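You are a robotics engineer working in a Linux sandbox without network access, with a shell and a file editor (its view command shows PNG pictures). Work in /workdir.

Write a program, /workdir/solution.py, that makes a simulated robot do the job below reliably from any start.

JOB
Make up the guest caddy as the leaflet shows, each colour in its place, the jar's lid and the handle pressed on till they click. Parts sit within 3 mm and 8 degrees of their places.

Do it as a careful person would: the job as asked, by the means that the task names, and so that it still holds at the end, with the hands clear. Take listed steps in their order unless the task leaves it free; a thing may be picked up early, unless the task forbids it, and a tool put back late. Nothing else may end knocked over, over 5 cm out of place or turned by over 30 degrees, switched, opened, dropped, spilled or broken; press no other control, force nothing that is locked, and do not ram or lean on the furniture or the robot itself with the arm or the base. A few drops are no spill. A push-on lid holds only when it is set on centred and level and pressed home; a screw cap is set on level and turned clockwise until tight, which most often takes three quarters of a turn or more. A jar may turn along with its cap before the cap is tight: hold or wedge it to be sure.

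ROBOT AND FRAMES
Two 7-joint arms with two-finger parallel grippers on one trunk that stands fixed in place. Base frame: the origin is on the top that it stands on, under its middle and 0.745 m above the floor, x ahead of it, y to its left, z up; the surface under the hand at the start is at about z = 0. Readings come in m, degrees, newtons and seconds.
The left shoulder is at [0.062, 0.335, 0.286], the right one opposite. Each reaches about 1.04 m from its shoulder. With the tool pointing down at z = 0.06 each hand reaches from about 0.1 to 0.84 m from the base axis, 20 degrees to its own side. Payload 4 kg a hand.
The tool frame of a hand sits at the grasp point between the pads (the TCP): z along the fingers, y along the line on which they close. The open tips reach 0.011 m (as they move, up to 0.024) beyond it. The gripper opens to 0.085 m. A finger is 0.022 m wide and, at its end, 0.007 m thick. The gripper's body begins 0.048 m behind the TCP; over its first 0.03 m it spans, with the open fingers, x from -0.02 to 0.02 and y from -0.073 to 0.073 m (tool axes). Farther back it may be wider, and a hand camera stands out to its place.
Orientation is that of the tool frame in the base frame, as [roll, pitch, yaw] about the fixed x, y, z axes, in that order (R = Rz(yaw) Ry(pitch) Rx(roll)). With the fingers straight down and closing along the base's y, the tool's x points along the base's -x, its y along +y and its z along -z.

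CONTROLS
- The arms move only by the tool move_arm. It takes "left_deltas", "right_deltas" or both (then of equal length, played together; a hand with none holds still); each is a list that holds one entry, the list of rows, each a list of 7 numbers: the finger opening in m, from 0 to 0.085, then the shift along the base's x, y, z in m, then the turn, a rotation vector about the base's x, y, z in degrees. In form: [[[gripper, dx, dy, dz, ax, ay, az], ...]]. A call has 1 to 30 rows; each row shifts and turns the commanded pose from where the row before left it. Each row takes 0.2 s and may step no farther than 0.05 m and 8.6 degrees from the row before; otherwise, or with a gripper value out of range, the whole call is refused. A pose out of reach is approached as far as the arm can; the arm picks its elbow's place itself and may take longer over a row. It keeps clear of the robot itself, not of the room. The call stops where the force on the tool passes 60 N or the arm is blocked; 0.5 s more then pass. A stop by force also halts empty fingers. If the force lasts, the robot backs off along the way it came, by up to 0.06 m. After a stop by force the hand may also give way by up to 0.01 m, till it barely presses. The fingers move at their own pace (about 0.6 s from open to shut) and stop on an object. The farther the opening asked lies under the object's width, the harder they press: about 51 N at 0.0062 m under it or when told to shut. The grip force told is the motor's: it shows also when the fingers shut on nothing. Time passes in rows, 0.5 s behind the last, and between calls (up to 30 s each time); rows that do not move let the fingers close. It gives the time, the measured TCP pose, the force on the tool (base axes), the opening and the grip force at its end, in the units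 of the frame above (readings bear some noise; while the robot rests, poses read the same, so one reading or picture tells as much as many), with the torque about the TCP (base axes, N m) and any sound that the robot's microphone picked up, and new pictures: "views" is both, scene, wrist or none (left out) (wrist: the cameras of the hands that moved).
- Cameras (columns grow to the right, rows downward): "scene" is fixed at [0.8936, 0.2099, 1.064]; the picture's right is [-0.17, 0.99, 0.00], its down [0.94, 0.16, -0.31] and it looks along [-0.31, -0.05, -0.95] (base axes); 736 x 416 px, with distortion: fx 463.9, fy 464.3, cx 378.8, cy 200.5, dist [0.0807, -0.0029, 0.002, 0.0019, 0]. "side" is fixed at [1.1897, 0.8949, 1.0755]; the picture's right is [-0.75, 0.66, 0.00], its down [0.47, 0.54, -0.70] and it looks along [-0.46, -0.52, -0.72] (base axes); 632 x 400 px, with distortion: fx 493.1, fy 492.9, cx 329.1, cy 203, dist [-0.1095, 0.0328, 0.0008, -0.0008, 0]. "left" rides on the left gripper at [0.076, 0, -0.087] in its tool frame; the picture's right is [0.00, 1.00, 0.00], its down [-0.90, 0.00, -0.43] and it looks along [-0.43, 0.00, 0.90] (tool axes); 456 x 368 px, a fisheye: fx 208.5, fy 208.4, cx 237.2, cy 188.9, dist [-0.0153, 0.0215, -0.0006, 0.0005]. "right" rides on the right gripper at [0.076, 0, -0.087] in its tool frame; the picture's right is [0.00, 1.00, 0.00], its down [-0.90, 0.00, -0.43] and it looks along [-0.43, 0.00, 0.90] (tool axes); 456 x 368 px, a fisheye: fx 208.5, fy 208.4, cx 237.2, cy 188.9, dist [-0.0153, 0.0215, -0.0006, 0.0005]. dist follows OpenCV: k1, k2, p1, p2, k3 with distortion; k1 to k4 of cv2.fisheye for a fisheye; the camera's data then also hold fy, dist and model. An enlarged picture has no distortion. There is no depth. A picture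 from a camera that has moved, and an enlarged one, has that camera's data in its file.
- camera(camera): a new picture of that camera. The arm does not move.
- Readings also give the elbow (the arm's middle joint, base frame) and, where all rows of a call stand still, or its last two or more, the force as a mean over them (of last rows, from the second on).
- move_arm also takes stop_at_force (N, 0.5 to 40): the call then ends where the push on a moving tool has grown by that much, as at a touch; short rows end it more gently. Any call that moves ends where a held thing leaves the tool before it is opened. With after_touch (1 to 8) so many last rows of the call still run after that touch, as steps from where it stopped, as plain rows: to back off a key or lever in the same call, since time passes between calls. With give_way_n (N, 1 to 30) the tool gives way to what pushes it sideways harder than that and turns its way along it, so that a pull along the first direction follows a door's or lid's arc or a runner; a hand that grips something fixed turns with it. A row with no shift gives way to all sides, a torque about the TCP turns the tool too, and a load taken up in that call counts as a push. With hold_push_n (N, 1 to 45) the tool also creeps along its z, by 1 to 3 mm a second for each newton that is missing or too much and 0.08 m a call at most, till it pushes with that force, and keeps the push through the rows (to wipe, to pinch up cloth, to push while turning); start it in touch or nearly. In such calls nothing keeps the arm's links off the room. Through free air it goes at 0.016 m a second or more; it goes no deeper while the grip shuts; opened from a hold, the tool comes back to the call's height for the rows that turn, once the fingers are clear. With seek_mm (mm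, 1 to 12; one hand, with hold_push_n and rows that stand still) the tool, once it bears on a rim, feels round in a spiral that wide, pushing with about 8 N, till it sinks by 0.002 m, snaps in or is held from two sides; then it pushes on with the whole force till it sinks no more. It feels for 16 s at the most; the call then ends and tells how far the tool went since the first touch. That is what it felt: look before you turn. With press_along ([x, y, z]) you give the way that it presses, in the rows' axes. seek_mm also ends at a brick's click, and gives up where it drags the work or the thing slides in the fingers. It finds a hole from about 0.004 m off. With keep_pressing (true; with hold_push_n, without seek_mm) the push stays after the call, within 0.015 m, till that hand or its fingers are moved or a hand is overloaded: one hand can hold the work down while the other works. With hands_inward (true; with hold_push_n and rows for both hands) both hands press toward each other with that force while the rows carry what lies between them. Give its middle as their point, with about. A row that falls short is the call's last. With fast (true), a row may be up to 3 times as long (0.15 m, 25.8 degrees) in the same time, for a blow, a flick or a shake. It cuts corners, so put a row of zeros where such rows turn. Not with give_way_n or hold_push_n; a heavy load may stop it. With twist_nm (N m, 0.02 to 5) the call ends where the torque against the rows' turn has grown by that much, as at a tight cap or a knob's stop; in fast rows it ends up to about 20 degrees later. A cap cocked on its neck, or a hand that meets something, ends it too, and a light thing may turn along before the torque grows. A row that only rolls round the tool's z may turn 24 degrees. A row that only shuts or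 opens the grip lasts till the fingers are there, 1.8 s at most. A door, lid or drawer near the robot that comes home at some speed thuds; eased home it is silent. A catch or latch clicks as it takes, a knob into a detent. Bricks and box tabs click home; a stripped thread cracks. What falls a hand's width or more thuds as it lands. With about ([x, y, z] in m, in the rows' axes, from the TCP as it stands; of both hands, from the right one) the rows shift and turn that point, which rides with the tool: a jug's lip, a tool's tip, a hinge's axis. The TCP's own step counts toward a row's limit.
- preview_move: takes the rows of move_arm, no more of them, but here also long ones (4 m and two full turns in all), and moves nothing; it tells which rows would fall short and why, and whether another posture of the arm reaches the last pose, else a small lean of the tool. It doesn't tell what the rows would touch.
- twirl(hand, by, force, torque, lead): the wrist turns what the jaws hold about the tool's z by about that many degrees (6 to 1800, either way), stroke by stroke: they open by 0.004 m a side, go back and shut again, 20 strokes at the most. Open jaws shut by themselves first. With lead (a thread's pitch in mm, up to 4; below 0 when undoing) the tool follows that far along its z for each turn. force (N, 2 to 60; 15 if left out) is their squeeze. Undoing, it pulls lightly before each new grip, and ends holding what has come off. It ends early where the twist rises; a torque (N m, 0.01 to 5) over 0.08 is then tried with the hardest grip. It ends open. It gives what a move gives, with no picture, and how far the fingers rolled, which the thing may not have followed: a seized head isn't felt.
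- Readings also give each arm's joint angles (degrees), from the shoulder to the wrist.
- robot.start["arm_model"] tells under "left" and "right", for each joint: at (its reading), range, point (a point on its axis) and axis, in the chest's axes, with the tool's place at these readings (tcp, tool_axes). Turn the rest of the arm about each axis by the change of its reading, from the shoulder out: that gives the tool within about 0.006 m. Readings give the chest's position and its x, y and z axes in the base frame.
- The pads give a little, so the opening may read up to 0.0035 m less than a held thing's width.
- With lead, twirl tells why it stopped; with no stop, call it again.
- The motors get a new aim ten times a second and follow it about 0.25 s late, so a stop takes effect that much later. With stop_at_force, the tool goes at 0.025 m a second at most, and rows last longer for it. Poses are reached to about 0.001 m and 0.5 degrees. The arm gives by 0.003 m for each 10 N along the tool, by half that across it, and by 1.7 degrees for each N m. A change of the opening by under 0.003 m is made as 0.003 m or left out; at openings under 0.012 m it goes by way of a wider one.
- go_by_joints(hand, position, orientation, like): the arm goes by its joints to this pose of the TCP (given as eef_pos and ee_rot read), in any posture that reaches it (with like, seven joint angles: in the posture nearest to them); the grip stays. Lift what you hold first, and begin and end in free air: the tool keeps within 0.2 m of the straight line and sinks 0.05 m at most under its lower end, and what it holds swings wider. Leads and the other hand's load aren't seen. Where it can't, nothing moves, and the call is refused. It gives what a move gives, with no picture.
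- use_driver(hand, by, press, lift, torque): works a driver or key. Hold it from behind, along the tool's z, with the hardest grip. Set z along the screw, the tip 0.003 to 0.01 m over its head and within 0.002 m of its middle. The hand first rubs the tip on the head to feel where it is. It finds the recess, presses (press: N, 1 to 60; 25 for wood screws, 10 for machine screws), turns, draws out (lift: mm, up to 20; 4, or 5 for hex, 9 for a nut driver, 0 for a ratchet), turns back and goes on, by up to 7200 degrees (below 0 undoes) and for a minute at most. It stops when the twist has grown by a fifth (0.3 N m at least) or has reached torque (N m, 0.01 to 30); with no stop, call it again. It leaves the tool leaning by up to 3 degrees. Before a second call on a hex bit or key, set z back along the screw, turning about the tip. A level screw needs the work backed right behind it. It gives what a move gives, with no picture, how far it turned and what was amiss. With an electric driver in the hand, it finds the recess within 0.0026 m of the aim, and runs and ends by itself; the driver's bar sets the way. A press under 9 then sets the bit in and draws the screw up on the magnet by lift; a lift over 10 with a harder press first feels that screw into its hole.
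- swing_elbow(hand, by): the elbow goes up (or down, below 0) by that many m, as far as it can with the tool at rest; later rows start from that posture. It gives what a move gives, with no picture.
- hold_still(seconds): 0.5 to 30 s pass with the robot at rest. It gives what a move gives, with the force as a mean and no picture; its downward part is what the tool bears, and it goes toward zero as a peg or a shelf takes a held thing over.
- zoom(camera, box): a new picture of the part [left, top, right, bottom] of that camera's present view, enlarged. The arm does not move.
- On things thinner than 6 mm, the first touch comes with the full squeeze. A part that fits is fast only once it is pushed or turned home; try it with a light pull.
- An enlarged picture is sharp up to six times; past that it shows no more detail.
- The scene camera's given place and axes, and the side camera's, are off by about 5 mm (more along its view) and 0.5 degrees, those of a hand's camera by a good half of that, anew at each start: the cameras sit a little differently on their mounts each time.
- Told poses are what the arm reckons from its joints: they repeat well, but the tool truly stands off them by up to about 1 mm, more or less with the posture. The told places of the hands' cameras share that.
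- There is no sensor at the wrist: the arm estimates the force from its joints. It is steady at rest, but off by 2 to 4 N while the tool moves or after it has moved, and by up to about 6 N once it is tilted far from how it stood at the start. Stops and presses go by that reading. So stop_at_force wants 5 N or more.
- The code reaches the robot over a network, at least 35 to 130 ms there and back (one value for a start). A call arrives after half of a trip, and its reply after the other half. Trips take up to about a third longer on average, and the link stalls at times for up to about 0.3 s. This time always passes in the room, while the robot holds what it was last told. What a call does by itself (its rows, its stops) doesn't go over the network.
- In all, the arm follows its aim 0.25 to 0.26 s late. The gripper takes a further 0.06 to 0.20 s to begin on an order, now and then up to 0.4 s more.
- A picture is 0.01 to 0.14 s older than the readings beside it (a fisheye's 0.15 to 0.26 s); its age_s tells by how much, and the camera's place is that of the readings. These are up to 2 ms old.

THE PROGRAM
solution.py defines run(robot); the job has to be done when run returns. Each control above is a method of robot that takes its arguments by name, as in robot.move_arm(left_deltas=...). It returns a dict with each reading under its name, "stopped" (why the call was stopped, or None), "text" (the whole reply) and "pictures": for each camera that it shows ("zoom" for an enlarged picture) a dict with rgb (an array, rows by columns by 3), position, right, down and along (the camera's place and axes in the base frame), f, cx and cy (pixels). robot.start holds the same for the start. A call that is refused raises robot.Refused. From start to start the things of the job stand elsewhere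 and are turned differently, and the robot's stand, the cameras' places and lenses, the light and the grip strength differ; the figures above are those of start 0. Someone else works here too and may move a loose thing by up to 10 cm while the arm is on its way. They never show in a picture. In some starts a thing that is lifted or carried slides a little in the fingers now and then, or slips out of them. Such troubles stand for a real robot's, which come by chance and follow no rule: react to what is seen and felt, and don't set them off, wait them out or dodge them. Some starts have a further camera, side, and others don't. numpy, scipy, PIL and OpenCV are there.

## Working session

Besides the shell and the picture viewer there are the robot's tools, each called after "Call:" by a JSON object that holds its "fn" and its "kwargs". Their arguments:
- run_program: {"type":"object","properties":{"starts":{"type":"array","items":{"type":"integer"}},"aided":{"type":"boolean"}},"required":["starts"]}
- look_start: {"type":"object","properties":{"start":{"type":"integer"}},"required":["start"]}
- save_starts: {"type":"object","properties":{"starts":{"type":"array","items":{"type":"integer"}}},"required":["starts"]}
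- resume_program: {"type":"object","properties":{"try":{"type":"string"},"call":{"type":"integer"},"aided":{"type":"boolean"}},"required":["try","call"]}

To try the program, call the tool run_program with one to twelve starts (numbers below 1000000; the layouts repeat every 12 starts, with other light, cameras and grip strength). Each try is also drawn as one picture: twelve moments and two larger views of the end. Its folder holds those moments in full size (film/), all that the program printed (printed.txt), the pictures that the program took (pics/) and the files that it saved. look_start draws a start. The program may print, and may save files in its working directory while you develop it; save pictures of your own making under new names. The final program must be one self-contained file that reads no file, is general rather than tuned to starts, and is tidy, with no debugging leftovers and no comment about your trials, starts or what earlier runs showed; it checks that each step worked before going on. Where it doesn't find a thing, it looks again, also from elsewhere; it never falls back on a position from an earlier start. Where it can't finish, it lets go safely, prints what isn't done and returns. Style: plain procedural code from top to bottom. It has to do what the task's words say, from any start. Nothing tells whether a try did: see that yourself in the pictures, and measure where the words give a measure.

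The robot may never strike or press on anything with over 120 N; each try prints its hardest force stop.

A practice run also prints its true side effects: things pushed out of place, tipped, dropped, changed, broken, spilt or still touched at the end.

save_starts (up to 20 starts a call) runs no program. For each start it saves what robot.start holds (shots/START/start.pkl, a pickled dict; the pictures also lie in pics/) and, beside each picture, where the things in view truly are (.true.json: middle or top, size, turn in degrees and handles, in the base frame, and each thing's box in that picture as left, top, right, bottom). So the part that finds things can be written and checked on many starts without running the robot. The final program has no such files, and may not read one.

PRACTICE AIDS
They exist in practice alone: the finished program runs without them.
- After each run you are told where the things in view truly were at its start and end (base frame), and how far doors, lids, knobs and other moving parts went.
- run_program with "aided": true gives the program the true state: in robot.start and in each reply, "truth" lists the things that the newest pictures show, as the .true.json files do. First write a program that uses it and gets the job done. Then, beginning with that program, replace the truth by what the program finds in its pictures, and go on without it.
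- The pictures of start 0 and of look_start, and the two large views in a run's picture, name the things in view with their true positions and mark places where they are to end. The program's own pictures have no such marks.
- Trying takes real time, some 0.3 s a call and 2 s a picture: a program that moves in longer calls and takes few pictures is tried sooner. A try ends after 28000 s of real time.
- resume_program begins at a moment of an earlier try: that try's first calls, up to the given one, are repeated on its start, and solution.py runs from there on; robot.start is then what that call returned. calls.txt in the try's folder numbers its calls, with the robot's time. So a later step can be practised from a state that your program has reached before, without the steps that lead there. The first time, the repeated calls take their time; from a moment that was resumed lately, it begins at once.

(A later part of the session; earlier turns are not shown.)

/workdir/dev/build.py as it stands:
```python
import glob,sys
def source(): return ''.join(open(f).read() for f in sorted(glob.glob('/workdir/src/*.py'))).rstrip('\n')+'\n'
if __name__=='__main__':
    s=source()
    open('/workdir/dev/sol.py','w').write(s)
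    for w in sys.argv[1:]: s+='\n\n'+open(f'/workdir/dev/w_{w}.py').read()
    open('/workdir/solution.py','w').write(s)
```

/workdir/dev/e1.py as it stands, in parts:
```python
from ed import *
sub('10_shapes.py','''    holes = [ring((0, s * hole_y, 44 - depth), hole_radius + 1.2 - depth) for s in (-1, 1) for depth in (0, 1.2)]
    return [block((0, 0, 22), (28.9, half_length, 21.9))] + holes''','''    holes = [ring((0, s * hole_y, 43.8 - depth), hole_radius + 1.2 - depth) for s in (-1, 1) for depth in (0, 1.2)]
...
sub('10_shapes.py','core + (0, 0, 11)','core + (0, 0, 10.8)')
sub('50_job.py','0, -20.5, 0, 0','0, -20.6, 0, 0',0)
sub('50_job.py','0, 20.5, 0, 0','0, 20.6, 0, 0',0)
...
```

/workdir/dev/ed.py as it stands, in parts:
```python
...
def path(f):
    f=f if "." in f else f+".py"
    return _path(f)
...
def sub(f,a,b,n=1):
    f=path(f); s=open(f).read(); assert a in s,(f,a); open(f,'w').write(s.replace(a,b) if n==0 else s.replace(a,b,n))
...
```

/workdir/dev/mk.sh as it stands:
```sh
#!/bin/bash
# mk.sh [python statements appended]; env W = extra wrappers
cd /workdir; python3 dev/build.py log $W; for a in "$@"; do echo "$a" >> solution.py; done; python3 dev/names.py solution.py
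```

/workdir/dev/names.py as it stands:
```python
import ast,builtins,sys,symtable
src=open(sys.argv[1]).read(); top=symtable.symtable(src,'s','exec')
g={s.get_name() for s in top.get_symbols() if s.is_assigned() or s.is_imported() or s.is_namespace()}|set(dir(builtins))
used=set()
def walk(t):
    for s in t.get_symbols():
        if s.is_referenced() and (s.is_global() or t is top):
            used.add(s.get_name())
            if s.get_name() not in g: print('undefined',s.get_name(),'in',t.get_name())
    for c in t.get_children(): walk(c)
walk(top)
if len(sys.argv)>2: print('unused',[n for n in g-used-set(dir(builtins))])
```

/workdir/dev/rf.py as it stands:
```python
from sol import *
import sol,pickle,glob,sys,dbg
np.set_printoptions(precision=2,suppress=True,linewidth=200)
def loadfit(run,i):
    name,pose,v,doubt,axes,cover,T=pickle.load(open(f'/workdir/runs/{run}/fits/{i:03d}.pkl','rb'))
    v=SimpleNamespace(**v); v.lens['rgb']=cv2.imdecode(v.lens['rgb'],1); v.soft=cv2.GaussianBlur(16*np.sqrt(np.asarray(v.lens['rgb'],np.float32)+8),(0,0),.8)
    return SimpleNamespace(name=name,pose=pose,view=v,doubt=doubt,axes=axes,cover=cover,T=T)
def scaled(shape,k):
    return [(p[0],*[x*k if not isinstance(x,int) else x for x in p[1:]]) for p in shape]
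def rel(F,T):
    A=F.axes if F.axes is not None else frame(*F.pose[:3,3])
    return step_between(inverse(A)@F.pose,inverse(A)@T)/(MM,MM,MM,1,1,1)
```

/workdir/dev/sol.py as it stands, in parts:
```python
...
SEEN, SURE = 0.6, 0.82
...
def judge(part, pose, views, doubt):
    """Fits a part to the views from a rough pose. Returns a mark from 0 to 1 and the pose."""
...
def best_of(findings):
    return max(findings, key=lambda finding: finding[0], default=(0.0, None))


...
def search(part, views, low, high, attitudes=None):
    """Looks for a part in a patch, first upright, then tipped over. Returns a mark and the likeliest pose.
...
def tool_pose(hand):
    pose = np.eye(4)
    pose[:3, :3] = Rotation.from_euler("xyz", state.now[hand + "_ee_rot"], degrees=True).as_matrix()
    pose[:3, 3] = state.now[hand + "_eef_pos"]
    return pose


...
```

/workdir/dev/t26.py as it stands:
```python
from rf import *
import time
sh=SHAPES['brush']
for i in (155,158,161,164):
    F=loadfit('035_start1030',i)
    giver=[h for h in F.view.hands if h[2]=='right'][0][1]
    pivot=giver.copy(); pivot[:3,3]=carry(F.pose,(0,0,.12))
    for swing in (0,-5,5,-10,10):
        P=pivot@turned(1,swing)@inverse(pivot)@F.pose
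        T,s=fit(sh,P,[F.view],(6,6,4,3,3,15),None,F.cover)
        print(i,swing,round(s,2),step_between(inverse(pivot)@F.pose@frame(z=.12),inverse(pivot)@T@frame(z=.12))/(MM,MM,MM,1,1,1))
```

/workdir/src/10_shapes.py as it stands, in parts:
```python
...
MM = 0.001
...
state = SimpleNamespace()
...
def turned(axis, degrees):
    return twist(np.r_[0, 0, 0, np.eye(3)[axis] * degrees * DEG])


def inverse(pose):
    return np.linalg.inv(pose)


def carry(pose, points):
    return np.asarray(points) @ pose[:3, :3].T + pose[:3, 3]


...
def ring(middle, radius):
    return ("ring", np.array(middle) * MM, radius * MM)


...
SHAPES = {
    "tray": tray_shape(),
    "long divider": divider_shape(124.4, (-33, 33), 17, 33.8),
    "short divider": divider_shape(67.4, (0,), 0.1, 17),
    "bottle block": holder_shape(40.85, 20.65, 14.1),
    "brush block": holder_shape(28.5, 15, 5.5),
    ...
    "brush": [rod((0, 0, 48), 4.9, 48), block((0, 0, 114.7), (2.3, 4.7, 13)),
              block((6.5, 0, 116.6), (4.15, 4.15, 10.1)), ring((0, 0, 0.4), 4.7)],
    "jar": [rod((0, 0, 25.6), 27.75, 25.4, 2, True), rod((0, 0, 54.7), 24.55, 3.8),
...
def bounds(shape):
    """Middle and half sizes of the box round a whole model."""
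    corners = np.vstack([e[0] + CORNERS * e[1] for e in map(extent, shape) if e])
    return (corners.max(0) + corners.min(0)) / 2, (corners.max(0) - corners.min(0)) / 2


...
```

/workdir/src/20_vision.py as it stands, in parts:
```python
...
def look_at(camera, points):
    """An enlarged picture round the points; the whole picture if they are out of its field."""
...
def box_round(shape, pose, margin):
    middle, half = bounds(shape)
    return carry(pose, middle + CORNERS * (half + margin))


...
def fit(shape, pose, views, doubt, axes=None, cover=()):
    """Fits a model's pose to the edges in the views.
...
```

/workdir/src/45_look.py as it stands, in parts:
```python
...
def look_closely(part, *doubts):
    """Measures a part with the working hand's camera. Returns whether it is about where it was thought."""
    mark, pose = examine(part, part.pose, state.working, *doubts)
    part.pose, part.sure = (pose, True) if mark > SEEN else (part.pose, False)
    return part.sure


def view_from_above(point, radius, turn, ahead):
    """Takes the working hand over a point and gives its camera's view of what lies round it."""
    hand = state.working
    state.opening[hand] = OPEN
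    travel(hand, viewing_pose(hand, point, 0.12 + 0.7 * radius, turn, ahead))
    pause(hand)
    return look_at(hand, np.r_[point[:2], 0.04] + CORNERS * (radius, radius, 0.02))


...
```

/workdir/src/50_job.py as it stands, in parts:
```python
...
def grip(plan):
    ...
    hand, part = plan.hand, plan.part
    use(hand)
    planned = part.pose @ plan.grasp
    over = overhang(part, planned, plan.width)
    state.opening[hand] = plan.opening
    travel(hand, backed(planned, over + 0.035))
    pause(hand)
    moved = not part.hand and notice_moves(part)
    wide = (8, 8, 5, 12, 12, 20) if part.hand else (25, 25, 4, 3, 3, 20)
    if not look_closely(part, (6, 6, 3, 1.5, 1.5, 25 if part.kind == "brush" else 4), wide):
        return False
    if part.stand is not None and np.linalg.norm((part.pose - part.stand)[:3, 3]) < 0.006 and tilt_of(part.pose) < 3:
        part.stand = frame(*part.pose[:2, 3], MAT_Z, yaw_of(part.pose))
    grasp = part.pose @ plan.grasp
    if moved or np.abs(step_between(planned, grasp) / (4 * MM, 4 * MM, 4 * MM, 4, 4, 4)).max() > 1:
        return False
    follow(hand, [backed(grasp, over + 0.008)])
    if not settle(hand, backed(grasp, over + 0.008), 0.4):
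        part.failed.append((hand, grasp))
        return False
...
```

```bash
cd /workdir/dev; cat > t27.py <<'E'
from rf import *
import re
base=SHAPES['brush'][:3]
items=[]
for d in sorted(glob.glob('/workdir/runs/028_*')+glob.glob('/workdir/runs/035_*')):
    for l in open(d+'/log.txt'):
        m=re.search(r'fit (\d+) measure_in_hand brush ([\d.]+)',l)
        if m and float(m[2])>.85:
            F=loadfit(d.split('/')[-1],int(m[1]))
            if F.doubt[2]<5: items.append((d[-13:],m[1],F))
for name,sh in (('none',base),('r4.7 z.4',base+[ring((0,0,.4),4.7)]),('r4.2 z0',base+[ring((0,0,0),4.2)]),('r4.9 z1.2',base+[ring((0,0,1.2),4.9)])):
    out=[]
    for d,i,F in items:
        T,s=fit(sh,F.pose,[F.view],F.doubt,F.axes,F.cover)
        out.append(np.r_[(inverse(F.axes)@T-inverse(F.axes)@F.pose)[:3,3]/MM,s])
    out=np.array(out); print(name,len(out),out.mean(0),out.std(0)); print(out[:,0])
print([(d,i) for d,i,F in items][:4])
E
python3 t27.py
```

```text
none 19 [0.17 0.02 0.35 0.91] [0.85 0.4  0.33 0.03]
[-1.   -0.19  0.01  0.43  0.82  0.89  0.92  1.53  0.49  0.69  0.11  0.73 -2.45 -0.89  0.07  0.28  0.35  0.13  0.27]
r4.7 z.4 19 [-0.68  0.02  0.24  0.92] [0.73 0.41 0.36 0.03]
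[-1.42 -1.06 -0.54  0.08 -0.34 -0.19 -0.49  0.28 -0.65 -0.59 -0.75 -0.43 -2.19 -2.7  -0.29 -0.06  0.1  -0.78 -0.83]
r4.2 z0 19 [0.17 0.02 0.35 0.91] [0.85 0.4  0.33 0.03]
[-1.   -0.19  0.01  0.43  0.82  0.89  0.92  1.53  0.49  0.69  0.11  0.73 -2.45 -0.89  0.07  0.28  0.35  0.13  0.27]
r4.9 z1.2 19 [-0.7   0.02  0.24  0.92] [0.84 0.4  0.36 0.03]
[-1.48 -1.   -0.47  0.06 -0.31 -0.17 -0.47  0.26 -0.7  -0.6  -0.71 -0.46 -2.24 -3.31 -0.34  0.    0.1  -0.76 -0.77]
[('s/028_start29', '66'), ('s/028_start29', '71'), ('s/028_start30', '77'), ('s/028_start30', '83')]
```

```bash
cd /workdir/dev; cat > /tmp/e.py <<'E'
import sys; sys.path.insert(0,'/workdir/dev')
from ed import *
sub('10_shapes.py',", ring((0, 0, 0.4), 4.7)],","],")
sub('45_look.py','''def view_from_above(''','''def look_at_offered(part):
    """Measures a part that the other hand holds out, between whose pads it may have swung. Returns whether it is seen."""
    shape, pivot = SHAPES[part.kind], tool_pose(part.hand)
    pivot[:3, 3] = carry(part.pose, (0, 0, sum(bounds(shape))[2] - 0.01))
    view = look_at(state.working, box_round(shape, part.pose, 0.018))
    mark, pose = best_of(judge(part, pivot @ turned(1, swing) @ inverse(pivot) @ part.pose, [view], doubt)
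                         for swing in (0, -5, 5, -10, 10) for doubt in ((6, 6, 4, 3, 3, 15), (12, 12, 6, 3, 3, 4)))
    part.pose = pose if mark > SEEN else part.pose
    return mark > SEEN


def view_from_above(''')
sub('50_job.py','''    wide = (8, 8, 5, 12, 12, 20) if part.hand else (25, 25, 4, 3, 3, 20)
    if not look_closely(part, (6, 6, 3, 1.5, 1.5, 25 if part.kind == "brush" else 4), wide):
        return False
''','''    doubts = (6, 6, 3, 1.5, 1.5, 25 if part.kind == "brush" else 4), (25, 25, 4, 3, 3, 20)
    if not (look_at_offered(part) if part.hand else look_closely(part, *doubts)):
        return False
''')
E
python3 /tmp/e.py; cd ..; dev/mk.sh; cd dev; python3 t26.py | head -5; cat w_stress.py; cat t23.py; cat t18.py
```

```text
155 0 0.59 [-0.55 -1.44  0.94  3.29 -2.26  0.33]
155 -5 0.65 [-0.83 -1.35  0.6   5.9  -4.29 -0.18]
155 5 0.85 [-0.51 -1.44 -0.46  8.96  5.7  -0.1 ]
155 -10 0.45 [-0.66 -1.41  0.72  0.79 -7.86  0.28]
155 10 0.81 [-0.3  -1.49 -0.37  8.49  6.55  1.14]
import random
RATE = 0.25
RATES = {}
_R = SimpleNamespace(armed=None, rng=None, truth=[], n={})
_carry_out = carry_out
def carry_out(plan):
    _R.rng = _R.rng or random.Random(float(state.tray[0, 3]))
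    rate = RATES.get(plan.part.kind, RATE) / (1 + 3 * _R.n.get(plan.part.name, 0))
    _R.armed = (_R.rng.random() < .3 and 'lift' or 'travel') if _R.rng.random() < rate else None
    try: _carry_out(plan)
    finally: _R.armed = None
def _drop(hand, steps):
    part = load_of(hand); _R.armed = None; _R.n[part.name] = _R.n.get(part.name, 0) + 1
    w = state.opening[hand]; wide = min(OPEN, part.width + .012)
    rows = [[float(w if k < len(steps) - 2 else wide), *map(float, s)] for k, s in enumerate(steps)] + [[float(wide)] + [0.] * 6]
    ask('move_arm', **{hand + '_deltas': [rows[-30:]]}, views='none'); pause(hand); pause(hand); note('DROP', part.name)
    return 'the held thing left the tool'
_follow, _draw = follow, draw
def follow(hand, poses):
    if _R.armed == 'travel' and load_of(hand):
        path = list(accumulate(spaced([tool_pose(hand), *poses]), stepped, initial=tool_pose(hand)))
        k = _R.rng.randint(2, len(path)); j = max(1, k - 8)
        if j > 1 and _follow(hand, path[1:j]): return state.now['stopped']
        return _drop(hand, spaced([tool_pose(hand), *path[j:k]]))
    return _follow(hand, poses)
def draw(hand, shift):
    if _R.armed == 'lift' and load_of(hand):
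        return _drop(hand, np.tile(np.r_[shift, 0, 0, 0] / 6, (6, 1)))
    return _draw(hand, shift)
_ask = ask
_NAMES = {'green': 'shampoo', 'yellow': 'conditioner', 'blue': 'body wash', 'pink': 'lotion', 'orange': 'bath cap', 'teal': 'travel tooth', 'red': 'travel tooth', 'lavender': 'lavender', 'slate': 'toothbrush block'}
def ask(control, **k):
    _ask(control, **k)
    if control in ('zoom', 'camera') and state.now.get('truth'): _R.truth = (_R.truth + list(state.now['truth']))[-80:]
_find_again = find_again
def find_again(part):
    _R.truth = []
    _find_again(part)
    key = _NAMES.get(part.colour) or ('nail' if part.kind == 'carton' else part.kind)
    seen = {(tuple(t.get('centre', ())), t.get('tilt'), t.get('yaw')) for t in _R.truth if key in t['name']}
    if part.pose is not None: seen = sorted(seen, key=lambda t: np.linalg.norm(t[0] - middle_of(part)))[:1]
    for c, tilt, yaw in seen: note('   TRUE', part.name, carry(inverse(state.tray), c) / MM, 'tilt', tilt, part.pose is not None and ('tilt', round(tilt_of(part.pose)), 'miss', ((middle_of(part) - c) / MM).round(1)))
_step2 = do_step
def do_step(part):
    if part.host and not part.host.done or getattr(part, 'gave_up', 0): return
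    try: _step2(part)
    except Stuck as e:
        if str(e) == 'stop': raise
        note('FAILED', part.name, e); print('FAILED', e); part.gave_up = 1
        pickle.dump({k: v for k, v in vars(state).items() if k not in ('robot', 'now')}, open(f'failed_{state.parts.index(part):02d}.pkl', 'wb'))
        if 'divider' in part.kind: raise
from t18 import *
for a in sys.argv[1:]:
    part=load_failed(a); out=[]
    for n,f in (('own',own_plan),('clear',lambda p:clearing_plan(p,own_plan)),('salv',salvage_plan),('clear2',lambda p:clearing_plan(p,salvage_plan))):
        if n=='clear2' and any('->' in o for o in out): continue
        t=time.time(); plan=f(part)
        out.append(f'{n} {round(time.time()-t)}s'+(f' -> {plan.part.name} {plan.purpose} {plan.hand} w{plan.width/MM:.0f} m{plan.merit:.1f} g{(plan.grasp[:3,3]/MM).round()} to {tp(plan.goal)[:2].round() if plan.purpose!="offer" else ""}' if plan else ''))
        if n=='own' and plan: break
    print(a,part.name,'tilt',round(tilt_of(part.pose)),'|',' | '.join(out),flush=True)
from ld import *
from mont import mont
def load_failed(a):
    run,k=a.split(':'); k=int(k)
    load_state(run,0); vars(state).update(pickle.load(open(f'/workdir/runs/{run}/failed_{k:02d}.pkl','rb')))
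    for p,b in zip(state.parts,list_parts()):
        for n,v in vars(b).items(): vars(p).setdefault(n,v)
        p.colour=b.colour; p.failed=[]
    return state.parts[k]
LUT=cv2.applyColorMap(np.arange(256,dtype=np.uint8)[:,None],cv2.COLORMAP_JET)[:,0,::-1].tolist()
def topmap(part,extra=()):
    im=np.full((520,520,3),255,np.uint8); c=carry(inverse(state.tray),middle_of(part))
    def put(P,col=None):
        P=carry(inverse(state.tray),P); P=P[np.argsort(P[:,2])]
        for x,y,z in P: cv2.circle(im,(int(260+(y-c[1])*1500),int(260+(x-c[0])*1500)),2,col or LUT[int(min(max(z/.14*255,0),255))],-1)
    put(obstacles(part)); put(carry(part.pose,outline(SHAPES[part.kind],np.array([1,1,9.]),.002)[0]),(0,0,0))
    for P in extra: put(P,(255,0,255))
    return im
if __name__=='__main__':
    ims=[]
    for a in sys.argv[1:]:
        part=load_failed(a); c=frame(*bounds(SHAPES[part.kind])[0]); print(a,part.name,tp(part.pose@c).round(),'tilt',round(tilt_of(part.pose)),'axes',(inverse(state.tray)@part.pose)[:3,:3].T.round(2).tolist())
        t=time.time(); plan=next_plan(part); print('   ->',plan and (plan.part.name,plan.purpose,plan.hand,plan.merit),round(time.time()-t))
        ims.append(topmap(part))
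    mont(ims,'a.png',4)
```

```bash
cd /workdir; cp -r src dev/src_bak8; dev/mk.sh
```

```text
(no output)
```

Call:
{"fn": "run_program", "kwargs": {"starts": [37,38,39,40,41,42,43,44,45,46,47,48]}}

```text
start 37: the program ran to its end; ended at 1310 s after 801 calls; force stops 0; side effects: none; picture: runs/036_start37/film.png
truly, at the start (base frame, m): long divider middle [0.668, 0.21, 0.029], turned 90.0 degrees; short divider middle [0.605, -0.045, 0.029], turned 90.0 degrees; short divider middle [0.605, 0.465, 0.029], turned 90.0 degrees; bottle block middle [0.528, 0.003, 0.034], turned 28.0 degrees; bottle block middle [0.437, 0.415, 0.034], turned 90.0 degrees; toothbrush block middle [0.521, -0.177, 0.034], turned 138.0 degrees; soap dish middle [0.625, -0.183, 0.034], turned -145.0 degrees; lavender soap middle [0.668, -0.016, 0.023], turned 37.0 degrees; travel shampoo bottle middle [0.652, -0.09, 0.054], turned 173.0 degrees; travel conditioner bottle middle [0.438, 0.595, 0.054], turned 166.0 degrees; travel body wash bottle middle [0.45, -0.119, 0.054], turned 58.0 degrees; travel lotion bottle middle [0.567, -0.076, 0.054], turned -40.0 degrees; travel toothbrush middle [0.428, 0.554, 0.076], turned 90.0 degrees; travel toothbrush middle [0.478, 0.602, 0.076], turned 90.0 degrees; bath cap carton middle [0.437, 0.502, 0.047], turned 90.0 degrees; nail kit carton middle [0.522, 0.406, 0.047], turned 90.0 degrees
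truly, at the end (base frame, m): long divider middle [0.546, 0.21, 0.035], turned 90.0 degrees; short divider middle [0.545, 0.177, 0.035], turned 180.0 degrees; short divider middle [0.545, 0.243, 0.035], turned 0.0 degrees; bottle block middle [0.511, 0.132, 0.04], turned 90.0 degrees; bottle block middle [0.512, 0.289, 0.04], turned 91.0 degrees; toothbrush block middle [0.512, 0.21, 0.04], turned -91.0 degrees; soap dish middle [0.58, 0.13, 0.04], turned -90.0 degrees; lavender soap middle [0.58, 0.131, 0.067], turned -90.0 degrees; travel shampoo bottle middle [0.512, 0.111, 0.06], turned 176.0 degrees; travel conditioner bottle middle [0.511, 0.153, 0.06], turned -179.0 degrees; travel body wash bottle middle [0.512, 0.267, 0.06], turned 56.0 degrees; travel lotion bottle middle [0.512, 0.309, 0.06], turned -41.0 degrees; travel toothbrush middle [0.514, 0.195, 0.082], turned 91.0 degrees; travel toothbrush middle [0.515, 0.224, 0.082], turned 89.0 degrees; bath cap carton middle [0.579, 0.268, 0.053], turned 90.0 degrees; nail kit carton middle [0.578, 0.309, 0.053], turned 90.0 degrees

start 38: the program ran to its end; ended at 1394 s after 865 calls; force stops 0; side effects: none; picture: runs/036_start38/film.png
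truly, at the start (base frame, m): long divider middle [0.55, -0.041, 0.029], turned 45.0 degrees; short divider middle [0.325, -0.177, 0.029], turned 45.0 degrees; short divider middle [0.686, 0.184, 0.029], turned 45.0 degrees; bottle block middle [0.242, -0.023, 0.034], turned 45.0 degrees; bottle block middle [0.572, 0.325, 0.034], turned 59.0 degrees; toothbrush block middle [0.171, -0.093, 0.034], turned 45.0 degrees; soap dish middle [0.295, -0.09, 0.034], turned 45.0 degrees; lavender soap middle [0.356, -0.235, 0.023], turned 93.0 degrees; travel shampoo bottle middle [0.316, -0.298, 0.054], turned 28.0 degrees; travel conditioner bottle middle [0.771, 0.259, 0.054], turned -121.0 degrees; travel body wash bottle middle [0.188, -0.163, 0.054], turned 76.0 degrees; travel lotion bottle middle [0.267, -0.177, 0.054], turned -179.0 degrees; travel toothbrush middle [0.624, 0.372, 0.076], turned 45.0 degrees; travel toothbrush middle [0.693, 0.371, 0.076], turned 45.0 degrees; bath cap carton middle [0.784, 0.175, 0.047], turned -132.0 degrees; nail kit carton middle [0.585, 0.201, 0.047], turned 45.0 degrees
truly, at the end (base frame, m): long divider middle [0.464, 0.046, 0.035], turned 45.0 degrees; short divider middle [0.44, 0.023, 0.035], turned -45.0 degrees; short divider middle [0.487, 0.069, 0.035], turned -45.0 degrees; bottle block middle [0.384, 0.014, 0.04], turned 46.0 degrees; bottle block middle [0.495, 0.125, 0.04], turned 45.0 degrees; toothbrush block middle [0.439, 0.07, 0.04], turned 45.0 degrees; soap dish middle [0.432, -0.034, 0.04], turned -135.0 degrees; lavender soap middle [0.432, -0.034, 0.067], turned 45.0 degrees; travel shampoo bottle middle [0.371, -0.001, 0.06], turned 27.0 degrees; travel conditioner bottle middle [0.398, 0.028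, 0.06], turned -125.0 degrees; travel body wash bottle middle [0.48, 0.11, 0.06], turned 76.0 degrees; travel lotion bottle middle [0.509, 0.139, 0.06], turned -176.0 degrees; travel toothbrush middle [0.431, 0.057, 0.082], turned 45.0 degrees; travel toothbrush middle [0.452, 0.079, 0.082], turned 45.0 degrees; bath cap carton middle [0.527, 0.064, 0.053], turned -135.0 degrees; nail kit carton middle [0.559, 0.092, 0.053], turned 45.0 degrees

start 39: the program ran to its end; ended at 1186 s after 745 calls; force stops 0; side effects: none; picture: runs/036_start39/film.png
truly, at the start (base frame, m): long divider middle [0.668, 0.21, 0.029], turned 90.0 degrees; short divider middle [0.605, -0.045, 0.029], turned 90.0 degrees; short divider middle [0.605, 0.465, 0.029], turned 90.0 degrees; bottle block middle [0.437, 0.005, 0.034], turned 90.0 degrees; bottle block middle [0.437, 0.415, 0.034], turned 90.0 degrees; toothbrush block middle [0.437, -0.095, 0.034], turned 90.0 degrees; soap dish middle [0.539, -0.016, 0.034], turned 1.0 degrees; lavender soap middle [0.667, -0.11, 0.023], turned 110.0 degrees; travel shampoo bottle middle [0.547, -0.142, 0.054], turned -136.0 degrees; travel conditioner bottle middle [0.595, 0.607, 0.054], turned -160.0 degrees; travel body wash bottle middle [0.461, -0.181, 0.054], turned 178.0 degrees; travel lotion bottle middle [0.617, -0.183, 0.054], turned 138.0 degrees; travel toothbrush middle [0.428, 0.554, 0.076], turned 90.0 degrees; travel toothbrush middle [0.478, 0.602, 0.076], turned 90.0 degrees; bath cap carton middle [0.437, 0.502, 0.047], turned 90.0 degrees; nail kit carton middle [0.658, 0.401, 0.047], turned -69.0 degrees
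truly, at the end (base frame, m): long divider middle [0.545, 0.21, 0.035], turned 90.0 degrees; short divider middle [0.545, 0.177, 0.035], turned 180.0 degrees; short divider middle [0.546, 0.243, 0.035], turned -180.0 degrees; bottle block middle [0.512, 0.132, 0.04], turned 90.0 degrees; bottle block middle [0.512, 0.288, 0.04], turned 90.0 degrees; toothbrush block middle [0.511, 0.21, 0.04], turned 89.0 degrees; soap dish middle [0.58, 0.13, 0.04], turned 90.0 degrees; lavender soap middle [0.58, 0.13, 0.067], turned 90.0 degrees; travel shampoo bottle middle [0.512, 0.112, 0.06], turned -136.0 degrees; travel conditioner bottle middle [0.512, 0.152, 0.06], turned -161.0 degrees; travel body wash bottle middle [0.512, 0.267, 0.06], turned 177.0 degrees; travel lotion bottle middle [0.513, 0.308, 0.06], turned 136.0 degrees; travel toothbrush middle [0.514, 0.194, 0.082], turned 90.0 degrees; travel toothbrush middle [0.515, 0.225, 0.082], turned 89.0 degrees; bath cap carton middle [0.579, 0.267, 0.053], turned 90.0 degrees; nail kit carton middle [0.579, 0.308, 0.053], turned -90.0 degrees

start 40: the program ran to its end; ended at 1256 s after 820 calls; force stops 0; side effects: none; picture: runs/036_start40/film.png
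truly, at the start (base frame, m): long divider middle [0.668, 0.21, 0.029], turned 90.0 degrees; short divider middle [0.605, -0.045, 0.029], turned 90.0 degrees; short divider middle [0.605, 0.465, 0.029], turned 90.0 degrees; bottle block middle [0.437, 0.005, 0.034], turned 90.0 degrees; bottle block middle [0.437, 0.415, 0.034], turned 90.0 degrees; toothbrush block middle [0.537, -0.102, 0.034], turned -94.0 degrees; soap dish middle [0.522, -0.005, 0.034], turned 90.0 degrees; lavender soap middle [0.676, -0.089, 0.023], turned -129.0 degrees; travel shampoo bottle middle [0.673, -0.013, 0.054], turned 43.0 degrees; travel conditioner bottle middle [0.548, 0.567, 0.054], turned -172.0 degrees; travel body wash bottle middle [0.595, -0.17, 0.054], turned 135.0 degrees; travel lotion bottle middle [0.472, -0.165, 0.054], turned 118.0 degrees; travel toothbrush middle [0.428, 0.554, 0.076], turned 90.0 degrees; travel toothbrush middle [0.478, 0.602, 0.076], turned 90.0 degrees; bath cap carton middle [0.437, 0.502, 0.047], turned 90.0 degrees; nail kit carton middle [0.65, 0.439, 0.047], turned 6.0 degrees
truly, at the end (base frame, m): long divider middle [0.545, 0.211, 0.035], turned 90.0 degrees; short divider middle [0.546, 0.178, 0.035], turned 180.0 degrees; short divider middle [0.546, 0.244, 0.035], turned 180.0 degrees; bottle block middle [0.512, 0.131, 0.04], turned 91.0 degrees; bottle block middle [0.513, 0.289, 0.04], turned 91.0 degrees; toothbrush block middle [0.51, 0.211, 0.04], turned -91.0 degrees; soap dish middle [0.579, 0.132, 0.04], turned 89.0 degrees; lavender soap middle [0.58, 0.133, 0.067], turned 89.0 degrees; travel shampoo bottle middle [0.514, 0.111, 0.06], turned 48.0 degrees; travel conditioner bottle middle [0.512, 0.152, 0.06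], turned -171.0 degrees; travel body wash bottle middle [0.513, 0.269, 0.06], turned 138.0 degrees; travel lotion bottle middle [0.512, 0.309, 0.06], turned 118.0 degrees; travel toothbrush middle [0.514, 0.197, 0.082], turned 90.0 degrees; travel toothbrush middle [0.513, 0.226, 0.082], turned 89.0 degrees; bath cap carton middle [0.579, 0.269, 0.053], turned 90.0 degrees; nail kit carton middle [0.579, 0.31, 0.053], turned 90.0 degrees

start 41: the program ran to its end; ended at 2259 s after 1517 calls; force stops 0; side effects: none; picture: runs/036_start41/film.png
truly, at the start (base frame, m): long divider middle [0.585, -0.076, 0.029], turned 45.0 degrees; short divider middle [0.361, -0.212, 0.029], turned 45.0 degrees; short divider middle [0.721, 0.148, 0.029], turned 45.0 degrees; bottle block middle [0.277, -0.058, 0.034], turned 45.0 degrees; bottle block middle [0.567, 0.232, 0.034], turned 45.0 degrees; toothbrush block middle [0.206, -0.129, 0.034], turned 45.0 degrees; soap dish middle [0.33, -0.125, 0.034], turned 45.0 degrees; lavender soap middle [0.4, -0.29, 0.023], turned -113.0 degrees; travel shampoo bottle middle [0.272, -0.254, 0.054], turned -49.0 degrees; travel conditioner bottle middle [0.702, 0.289, 0.054], turned 145.0 degrees; travel body wash bottle middle [0.195, -0.201, 0.054], turned -110.0 degrees; travel lotion bottle middle [0.329, -0.322, 0.054], turned 169.0 degrees; travel toothbrush middle [0.659, 0.337, 0.076], turned 45.0 degrees; travel toothbrush middle [0.728, 0.335, 0.076], turned 45.0 degrees; bath cap carton middle [0.629, 0.293, 0.047], turned 45.0 degrees; nail kit carton middle [0.621, 0.165, 0.047], turned 45.0 degrees
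truly, at the end (base frame, m): long divider middle [0.504, 0.016, 0.039], turned 45.0 degrees; short divider middle [0.481, -0.008, 0.038], turned 135.0 degrees; short divider middle [0.527, 0.039, 0.04], turned -45.0 degrees; bottle block middle [0.425, -0.015, 0.042], turned 45.0 degrees; bottle block middle [0.536, 0.094, 0.046], turned 46.0 degrees; toothbrush block middle [0.48, 0.04, 0.044], turned 45.0 degrees; soap dish middle [0.474, -0.063, 0.042], turned 45.0 degrees; lavender soap middle [0.473, -0.064, 0.069], turned -135.0 degrees; travel shampoo bottle middle [0.41, -0.029, 0.061], turned -63.0 degrees; travel conditioner bottle middle [0.439, -0.001, 0.062], turned 140.0 degrees; travel body wash bottle middle [0.522, 0.079, 0.065], turned -113.0 degrees; travel lotion bottle middle [0.549, 0.108, 0.066], turned 169.0 degrees; travel toothbrush middle [0.471, 0.025, 0.085], turned 43.0 degrees; travel toothbrush middle [0.492, 0.047, 0.086], turned 43.0 degrees; bath cap carton middle [0.568, 0.033, 0.058], turned 46.0 degrees; nail kit carton middle [0.598, 0.062, 0.059], turned 45.0 degrees

start 42: the program ran to its end; ended at 1292 s after 818 calls; force stops 0; side effects: none; picture: runs/036_start42/film.png
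truly, at the start (base frame, m): long divider middle [0.55, -0.041, 0.029], turned 45.0 degrees; short divider middle [0.325, -0.177, 0.029], turned 45.0 degrees; short divider middle [0.686, 0.184, 0.029], turned 45.0 degrees; bottle block middle [0.242, -0.023, 0.034], turned 45.0 degrees; bottle block middle [0.532, 0.267, 0.034], turned 45.0 degrees; toothbrush block middle [0.171, -0.093, 0.034], turned 45.0 degrees; soap dish middle [0.295, -0.09, 0.034], turned 45.0 degrees; lavender soap middle [0.378, -0.209, 0.023], turned 45.0 degrees; travel shampoo bottle middle [0.161, -0.168, 0.054], turned 1.0 degrees; travel conditioner bottle middle [0.73, 0.327, 0.054], turned -147.0 degrees; travel body wash bottle middle [0.318, -0.236, 0.054], turned 119.0 degrees; travel lotion bottle middle [0.231, -0.127, 0.054], turned 11.0 degrees; travel toothbrush middle [0.624, 0.372, 0.076], turned 45.0 degrees; travel toothbrush middle [0.693, 0.371, 0.076], turned 45.0 degrees; bath cap carton middle [0.593, 0.329, 0.047], turned 45.0 degrees; nail kit carton middle [0.694, 0.12, 0.047], turned -46.0 degrees
truly, at the end (base frame, m): long divider middle [0.463, 0.046, 0.035], turned 45.0 degrees; short divider middle [0.44, 0.023, 0.035], turned -45.0 degrees; short divider middle [0.487, 0.069, 0.035], turned -45.0 degrees; bottle block middle [0.384, 0.013, 0.04], turned 46.0 degrees; bottle block middle [0.495, 0.125, 0.04], turned 46.0 degrees; toothbrush block middle [0.439, 0.071, 0.04], turned -135.0 degrees; soap dish middle [0.432, -0.034, 0.04], turned -135.0 degrees; lavender soap middle [0.431, -0.033, 0.067], turned 45.0 degrees; travel shampoo bottle middle [0.37, -0.001, 0.06], turned -3.0 degrees; travel conditioner bottle middle [0.398, 0.028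, 0.06], turned 169.0 degrees; travel body wash bottle middle [0.481, 0.11, 0.06], turned 119.0 degrees; travel lotion bottle middle [0.509, 0.14, 0.06], turned 10.0 degrees; travel toothbrush middle [0.43, 0.059, 0.082], turned 45.0 degrees; travel toothbrush middle [0.451, 0.079, 0.082], turned 45.0 degrees; bath cap carton middle [0.528, 0.063, 0.053], turned 45.0 degrees; nail kit carton middle [0.557, 0.092, 0.053], turned -135.0 degrees

start 43: the program ran to its end; ended at 1281 s after 800 calls; force stops 0; side effects: none; picture: runs/036_start43/film.png
truly, at the start (base frame, m): long divider middle [0.668, 0.21, 0.029], turned 90.0 degrees; short divider middle [0.605, -0.045, 0.029], turned 90.0 degrees; short divider middle [0.605, 0.465, 0.029], turned 90.0 degrees; bottle block middle [0.437, 0.005, 0.034], turned 90.0 degrees; bottle block middle [0.437, 0.415, 0.034], turned 90.0 degrees; toothbrush block middle [0.602, -0.171, 0.034], turned -110.0 degrees; soap dish middle [0.522, -0.005, 0.034], turned 90.0 degrees; lavender soap middle [0.66, -0.083, 0.023], turned 73.0 degrees; travel shampoo bottle middle [0.52, -0.185, 0.054], turned 163.0 degrees; travel conditioner bottle middle [0.555, 0.579, 0.054], turned 122.0 degrees; travel body wash bottle middle [0.479, -0.119, 0.054], turned 125.0 degrees; travel lotion bottle middle [0.525, -0.095, 0.054], turned 90.0 degrees; travel toothbrush middle [0.428, 0.554, 0.076], turned 90.0 degrees; travel toothbrush middle [0.478, 0.602, 0.076], turned 90.0 degrees; bath cap carton middle [0.516, 0.402, 0.047], turned 130.0 degrees; nail kit carton middle [0.671, 0.527, 0.047], turned -114.0 degrees
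truly, at the end (base frame, m): long divider middle [0.545, 0.21, 0.035], turned 90.0 degrees; short divider middle [0.545, 0.177, 0.035], turned 180.0 degrees; short divider middle [0.545, 0.243, 0.035], turned -180.0 degrees; bottle block middle [0.512, 0.132, 0.04], turned 90.0 degrees; bottle block middle [0.512, 0.288, 0.04], turned 91.0 degrees; toothbrush block middle [0.51, 0.21, 0.04], turned 90.0 degrees; soap dish middle [0.579, 0.131, 0.04], turned 90.0 degrees; lavender soap middle [0.579, 0.132, 0.067], turned -90.0 degrees; travel shampoo bottle middle [0.513, 0.112, 0.06], turned 168.0 degrees; travel conditioner bottle middle [0.512, 0.153, 0.06], turned 123.0 degrees; travel body wash bottle middle [0.512, 0.268, 0.06], turned 129.0 degrees; travel lotion bottle middle [0.511, 0.309, 0.06], turned 87.0 degrees; travel toothbrush middle [0.514, 0.195, 0.082], turned 92.0 degrees; travel toothbrush middle [0.513, 0.225, 0.082], turned 89.0 degrees; bath cap carton middle [0.578, 0.268, 0.053], turned 89.0 degrees; nail kit carton middle [0.578, 0.31, 0.053], turned -91.0 degrees

start 44: the program ran to its end; ended at 1279 s after 798 calls; force stops 0; side effects: none; picture: runs/036_start44/film.png
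truly, at the start (base frame, m): long divider middle [0.668, 0.21, 0.029], turned 90.0 degrees; short divider middle [0.605, -0.045, 0.029], turned 90.0 degrees; short divider middle [0.605, 0.465, 0.029], turned 90.0 degrees; bottle block middle [0.437, 0.005, 0.034], turned 90.0 degrees; bottle block middle [0.437, 0.415, 0.034], turned 90.0 degrees; toothbrush block middle [0.457, -0.091, 0.034], turned -88.0 degrees; soap dish middle [0.522, -0.005, 0.034], turned 90.0 degrees; lavender soap middle [0.528, -0.18, 0.023], turned 149.0 degrees; travel shampoo bottle middle [0.687, -0.146, 0.054], turned -48.0 degrees; travel conditioner bottle middle [0.566, 0.595, 0.054], turned -85.0 degrees; travel body wash bottle middle [0.408, -0.153, 0.054], turned 125.0 degrees; travel lotion bottle middle [0.652, -0.095, 0.054], turned 178.0 degrees; travel toothbrush middle [0.428, 0.554, 0.076], turned 90.0 degrees; travel toothbrush middle [0.478, 0.602, 0.076], turned 90.0 degrees; bath cap carton middle [0.437, 0.502, 0.047], turned 90.0 degrees; nail kit carton middle [0.56, 0.429, 0.047], turned -179.0 degrees
truly, at the end (base frame, m): long divider middle [0.546, 0.21, 0.035], turned 90.0 degrees; short divider middle [0.546, 0.177, 0.035], turned 180.0 degrees; short divider middle [0.547, 0.243, 0.035], turned 180.0 degrees; bottle block middle [0.513, 0.131, 0.04], turned 90.0 degrees; bottle block middle [0.513, 0.288, 0.04], turned 89.0 degrees; toothbrush block middle [0.512, 0.21, 0.04], turned -89.0 degrees; soap dish middle [0.581, 0.131, 0.04], turned 90.0 degrees; lavender soap middle [0.58, 0.132, 0.067], turned 90.0 degrees; travel shampoo bottle middle [0.513, 0.11, 0.06], turned -49.0 degrees; travel conditioner bottle middle [0.513, 0.152, 0.06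], turned -114.0 degrees; travel body wash bottle middle [0.513, 0.268, 0.06], turned 127.0 degrees; travel lotion bottle middle [0.513, 0.308, 0.06], turned -176.0 degrees; travel toothbrush middle [0.515, 0.195, 0.082], turned 90.0 degrees; travel toothbrush middle [0.514, 0.225, 0.082], turned 90.0 degrees; bath cap carton middle [0.58, 0.269, 0.053], turned 90.0 degrees; nail kit carton middle [0.58, 0.311, 0.053], turned -90.0 degrees

start 45: the program ran to its end; ended at 1843 s after 1090 calls; force stops 0; side effects: none; picture: runs/036_start45/film.png
truly, at the start (base frame, m): long divider middle [0.668, 0.21, 0.029], turned 90.0 degrees; short divider middle [0.605, -0.045, 0.029], turned 90.0 degrees; short divider middle [0.605, 0.465, 0.029], turned 90.0 degrees; bottle block middle [0.437, 0.005, 0.034], turned 90.0 degrees; bottle block middle [0.437, 0.415, 0.034], turned 90.0 degrees; toothbrush block middle [0.46, -0.09, 0.034], turned -1.0 degrees; soap dish middle [0.522, -0.005, 0.034], turned 90.0 degrees; lavender soap middle [0.67, -0.085, 0.023], turned -88.0 degrees; travel shampoo bottle middle [0.513, -0.171, 0.054], turned 9.0 degrees; travel conditioner bottle middle [0.619, 0.601, 0.054], turned -84.0 degrees; travel body wash bottle middle [0.362, -0.166, 0.014], turned -88.0 degrees; travel lotion bottle middle [0.613, -0.147, 0.054], turned -30.0 degrees; travel toothbrush middle [0.428, 0.554, 0.076], turned 90.0 degrees; travel toothbrush middle [0.478, 0.602, 0.076], turned 90.0 degrees; bath cap carton middle [0.65, 0.538, 0.047], turned 171.0 degrees; nail kit carton middle [0.665, 0.388, 0.047], turned 92.0 degrees
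truly, at the end (base frame, m): long divider middle [0.546, 0.21, 0.035], turned 90.0 degrees; short divider middle [0.546, 0.177, 0.035], turned 0.0 degrees; short divider middle [0.546, 0.242, 0.035], turned 0.0 degrees; bottle block middle [0.512, 0.131, 0.04], turned 90.0 degrees; bottle block middle [0.512, 0.288, 0.04], turned 90.0 degrees; toothbrush block middle [0.511, 0.21, 0.04], turned -91.0 degrees; soap dish middle [0.58, 0.132, 0.04], turned 90.0 degrees; lavender soap middle [0.58, 0.132, 0.067], turned 90.0 degrees; travel shampoo bottle middle [0.513, 0.11, 0.06], turned 12.0 degrees; travel conditioner bottle middle [0.512, 0.152, 0.06], turned -90.0 degrees; travel body wash bottle middle [0.512, 0.267, 0.06], turned 94.0 degrees; travel lotion bottle middle [0.512, 0.308, 0.06], turned -25.0 degrees; travel toothbrush middle [0.514, 0.195, 0.082], turned 90.0 degrees; travel toothbrush middle [0.514, 0.225, 0.082], turned 89.0 degrees; bath cap carton middle [0.579, 0.268, 0.053], turned 90.0 degrees; nail kit carton middle [0.578, 0.309, 0.053], turned 91.0 degrees

start 46: the program ran to its end; ended at 1194 s after 769 calls; force stops 0; side effects: none; picture: runs/036_start46/film.png
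truly, at the start (base frame, m): long divider middle [0.668, 0.21, 0.029], turned 90.0 degrees; short divider middle [0.605, -0.045, 0.029], turned 90.0 degrees; short divider middle [0.605, 0.465, 0.029], turned 90.0 degrees; bottle block middle [0.437, 0.005, 0.034], turned 90.0 degrees; bottle block middle [0.437, 0.415, 0.034], turned 90.0 degrees; toothbrush block middle [0.437, -0.095, 0.034], turned 90.0 degrees; soap dish middle [0.522, -0.005, 0.034], turned 90.0 degrees; lavender soap middle [0.687, -0.092, 0.023], turned 106.0 degrees; travel shampoo bottle middle [0.553, -0.162, 0.054], turned -78.0 degrees; travel conditioner bottle middle [0.681, 0.546, 0.054], turned -112.0 degrees; travel body wash bottle middle [0.437, -0.172, 0.054], turned 90.0 degrees; travel lotion bottle middle [0.525, -0.095, 0.054], turned 90.0 degrees; travel toothbrush middle [0.428, 0.554, 0.076], turned 90.0 degrees; travel toothbrush middle [0.478, 0.602, 0.076], turned 90.0 degrees; bath cap carton middle [0.437, 0.502, 0.047], turned 90.0 degrees; nail kit carton middle [0.522, 0.406, 0.047], turned 90.0 degrees
truly, at the end (base frame, m): long divider middle [0.546, 0.21, 0.035], turned 90.0 degrees; short divider middle [0.546, 0.177, 0.035], turned 180.0 degrees; short divider middle [0.546, 0.243, 0.035], turned 0.0 degrees; bottle block middle [0.512, 0.132, 0.04], turned 90.0 degrees; bottle block middle [0.512, 0.288, 0.04], turned 90.0 degrees; toothbrush block middle [0.511, 0.21, 0.04], turned 90.0 degrees; soap dish middle [0.579, 0.132, 0.04], turned 90.0 degrees; lavender soap middle [0.579, 0.132, 0.067], turned 90.0 degrees; travel shampoo bottle middle [0.513, 0.111, 0.06], turned -79.0 degrees; travel conditioner bottle middle [0.512, 0.152, 0.06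], turned -116.0 degrees; travel body wash bottle middle [0.513, 0.267, 0.06], turned 90.0 degrees; travel lotion bottle middle [0.512, 0.308, 0.06], turned 86.0 degrees; travel toothbrush middle [0.514, 0.195, 0.082], turned 90.0 degrees; travel toothbrush middle [0.514, 0.226, 0.082], turned 90.0 degrees; bath cap carton middle [0.579, 0.268, 0.053], turned 90.0 degrees; nail kit carton middle [0.58, 0.309, 0.053], turned 90.0 degrees

start 47: the program ran to its end; ended at 1136 s after 720 calls; force stops 0; side effects: none; picture: runs/036_start47/film.png
truly, at the start (base frame, m): long divider middle [0.668, 0.21, 0.029], turned 90.0 degrees; short divider middle [0.605, -0.045, 0.029], turned 90.0 degrees; short divider middle [0.605, 0.465, 0.029], turned 90.0 degrees; bottle block middle [0.437, 0.005, 0.034], turned 90.0 degrees; bottle block middle [0.437, 0.415, 0.034], turned 90.0 degrees; toothbrush block middle [0.468, -0.095, 0.034], turned -133.0 degrees; soap dish middle [0.545, -0.011, 0.034], turned -4.0 degrees; lavender soap middle [0.657, -0.084, 0.023], turned 140.0 degrees; travel shampoo bottle middle [0.604, -0.174, 0.054], turned -52.0 degrees; travel conditioner bottle middle [0.557, 0.554, 0.054], turned -123.0 degrees; travel body wash bottle middle [0.416, -0.168, 0.054], turned 64.0 degrees; travel lotion bottle middle [0.511, -0.177, 0.054], turned -43.0 degrees; travel toothbrush middle [0.428, 0.554, 0.076], turned 90.0 degrees; travel toothbrush middle [0.478, 0.602, 0.076], turned 90.0 degrees; bath cap carton middle [0.437, 0.502, 0.047], turned 90.0 degrees; nail kit carton middle [0.522, 0.406, 0.047], turned 90.0 degrees
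truly, at the end (base frame, m): long divider middle [0.545, 0.21, 0.035], turned 90.0 degrees; short divider middle [0.545, 0.177, 0.035], turned 0.0 degrees; short divider middle [0.545, 0.243, 0.035], turned 0.0 degrees; bottle block middle [0.512, 0.132, 0.04], turned 91.0 degrees; bottle block middle [0.512, 0.288, 0.04], turned 89.0 degrees; toothbrush block middle [0.51, 0.21, 0.04], turned -90.0 degrees; soap dish middle [0.58, 0.132, 0.04], turned 91.0 degrees; lavender soap middle [0.579, 0.131, 0.067], turned 90.0 degrees; travel shampoo bottle middle [0.512, 0.111, 0.06], turned -55.0 degrees; travel conditioner bottle middle [0.512, 0.152, 0.06], turned -121.0 degrees; travel body wash bottle middle [0.512, 0.268, 0.06], turned 63.0 degrees; travel lotion bottle middle [0.513, 0.308, 0.06], turned -42.0 degrees; travel toothbrush middle [0.513, 0.196, 0.082], turned 91.0 degrees; travel toothbrush middle [0.513, 0.225, 0.082], turned 89.0 degrees; bath cap carton middle [0.579, 0.268, 0.053], turned 90.0 degrees; nail kit carton middle [0.579, 0.309, 0.053], turned 90.0 degrees

start 48: the program ran to its end; ended at 1260 s after 780 calls; force stops 0; side effects: none; picture: runs/036_start48/film.png
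truly, at the start (base frame, m): long divider middle [0.668, 0.21, 0.029], turned 90.0 degrees; short divider middle [0.605, -0.045, 0.029], turned 90.0 degrees; short divider middle [0.605, 0.465, 0.029], turned 90.0 degrees; bottle block middle [0.437, 0.005, 0.034], turned 90.0 degrees; bottle block middle [0.437, 0.415, 0.034], turned 90.0 degrees; toothbrush block middle [0.437, -0.095, 0.034], turned 90.0 degrees; soap dish middle [0.667, -0.11, 0.034], turned 174.0 degrees; lavender soap middle [0.665, -0.03, 0.023], turned 90.0 degrees; travel shampoo bottle middle [0.562, -0.194, 0.054], turned 146.0 degrees; travel conditioner bottle middle [0.688, 0.553, 0.054], turned 137.0 degrees; travel body wash bottle middle [0.644, -0.179, 0.054], turned -74.0 degrees; travel lotion bottle middle [0.492, -0.188, 0.054], turned -65.0 degrees; travel toothbrush middle [0.428, 0.554, 0.076], turned 90.0 degrees; travel toothbrush middle [0.478, 0.602, 0.076], turned 90.0 degrees; bath cap carton middle [0.437, 0.502, 0.047], turned 90.0 degrees; nail kit carton middle [0.522, 0.406, 0.047], turned 90.0 degrees
truly, at the end (base frame, m): long divider middle [0.545, 0.21, 0.035], turned 90.0 degrees; short divider middle [0.546, 0.177, 0.035], turned 0.0 degrees; short divider middle [0.546, 0.243, 0.035], turned 180.0 degrees; bottle block middle [0.511, 0.132, 0.04], turned 90.0 degrees; bottle block middle [0.511, 0.288, 0.04], turned 91.0 degrees; toothbrush block middle [0.511, 0.21, 0.04], turned 89.0 degrees; soap dish middle [0.579, 0.132, 0.04], turned -89.0 degrees; lavender soap middle [0.579, 0.131, 0.067], turned -90.0 degrees; travel shampoo bottle middle [0.511, 0.111, 0.06], turned 147.0 degrees; travel conditioner bottle middle [0.511, 0.153, 0.06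], turned 136.0 degrees; travel body wash bottle middle [0.513, 0.268, 0.06], turned -74.0 degrees; travel lotion bottle middle [0.511, 0.308, 0.06], turned -64.0 degrees; travel toothbrush middle [0.514, 0.196, 0.082], turned 89.0 degrees; travel toothbrush middle [0.514, 0.225, 0.082], turned 90.0 degrees; bath cap carton middle [0.579, 0.268, 0.053], turned 90.0 degrees; nail kit carton middle [0.578, 0.31, 0.053], turned 90.0 degrees
```

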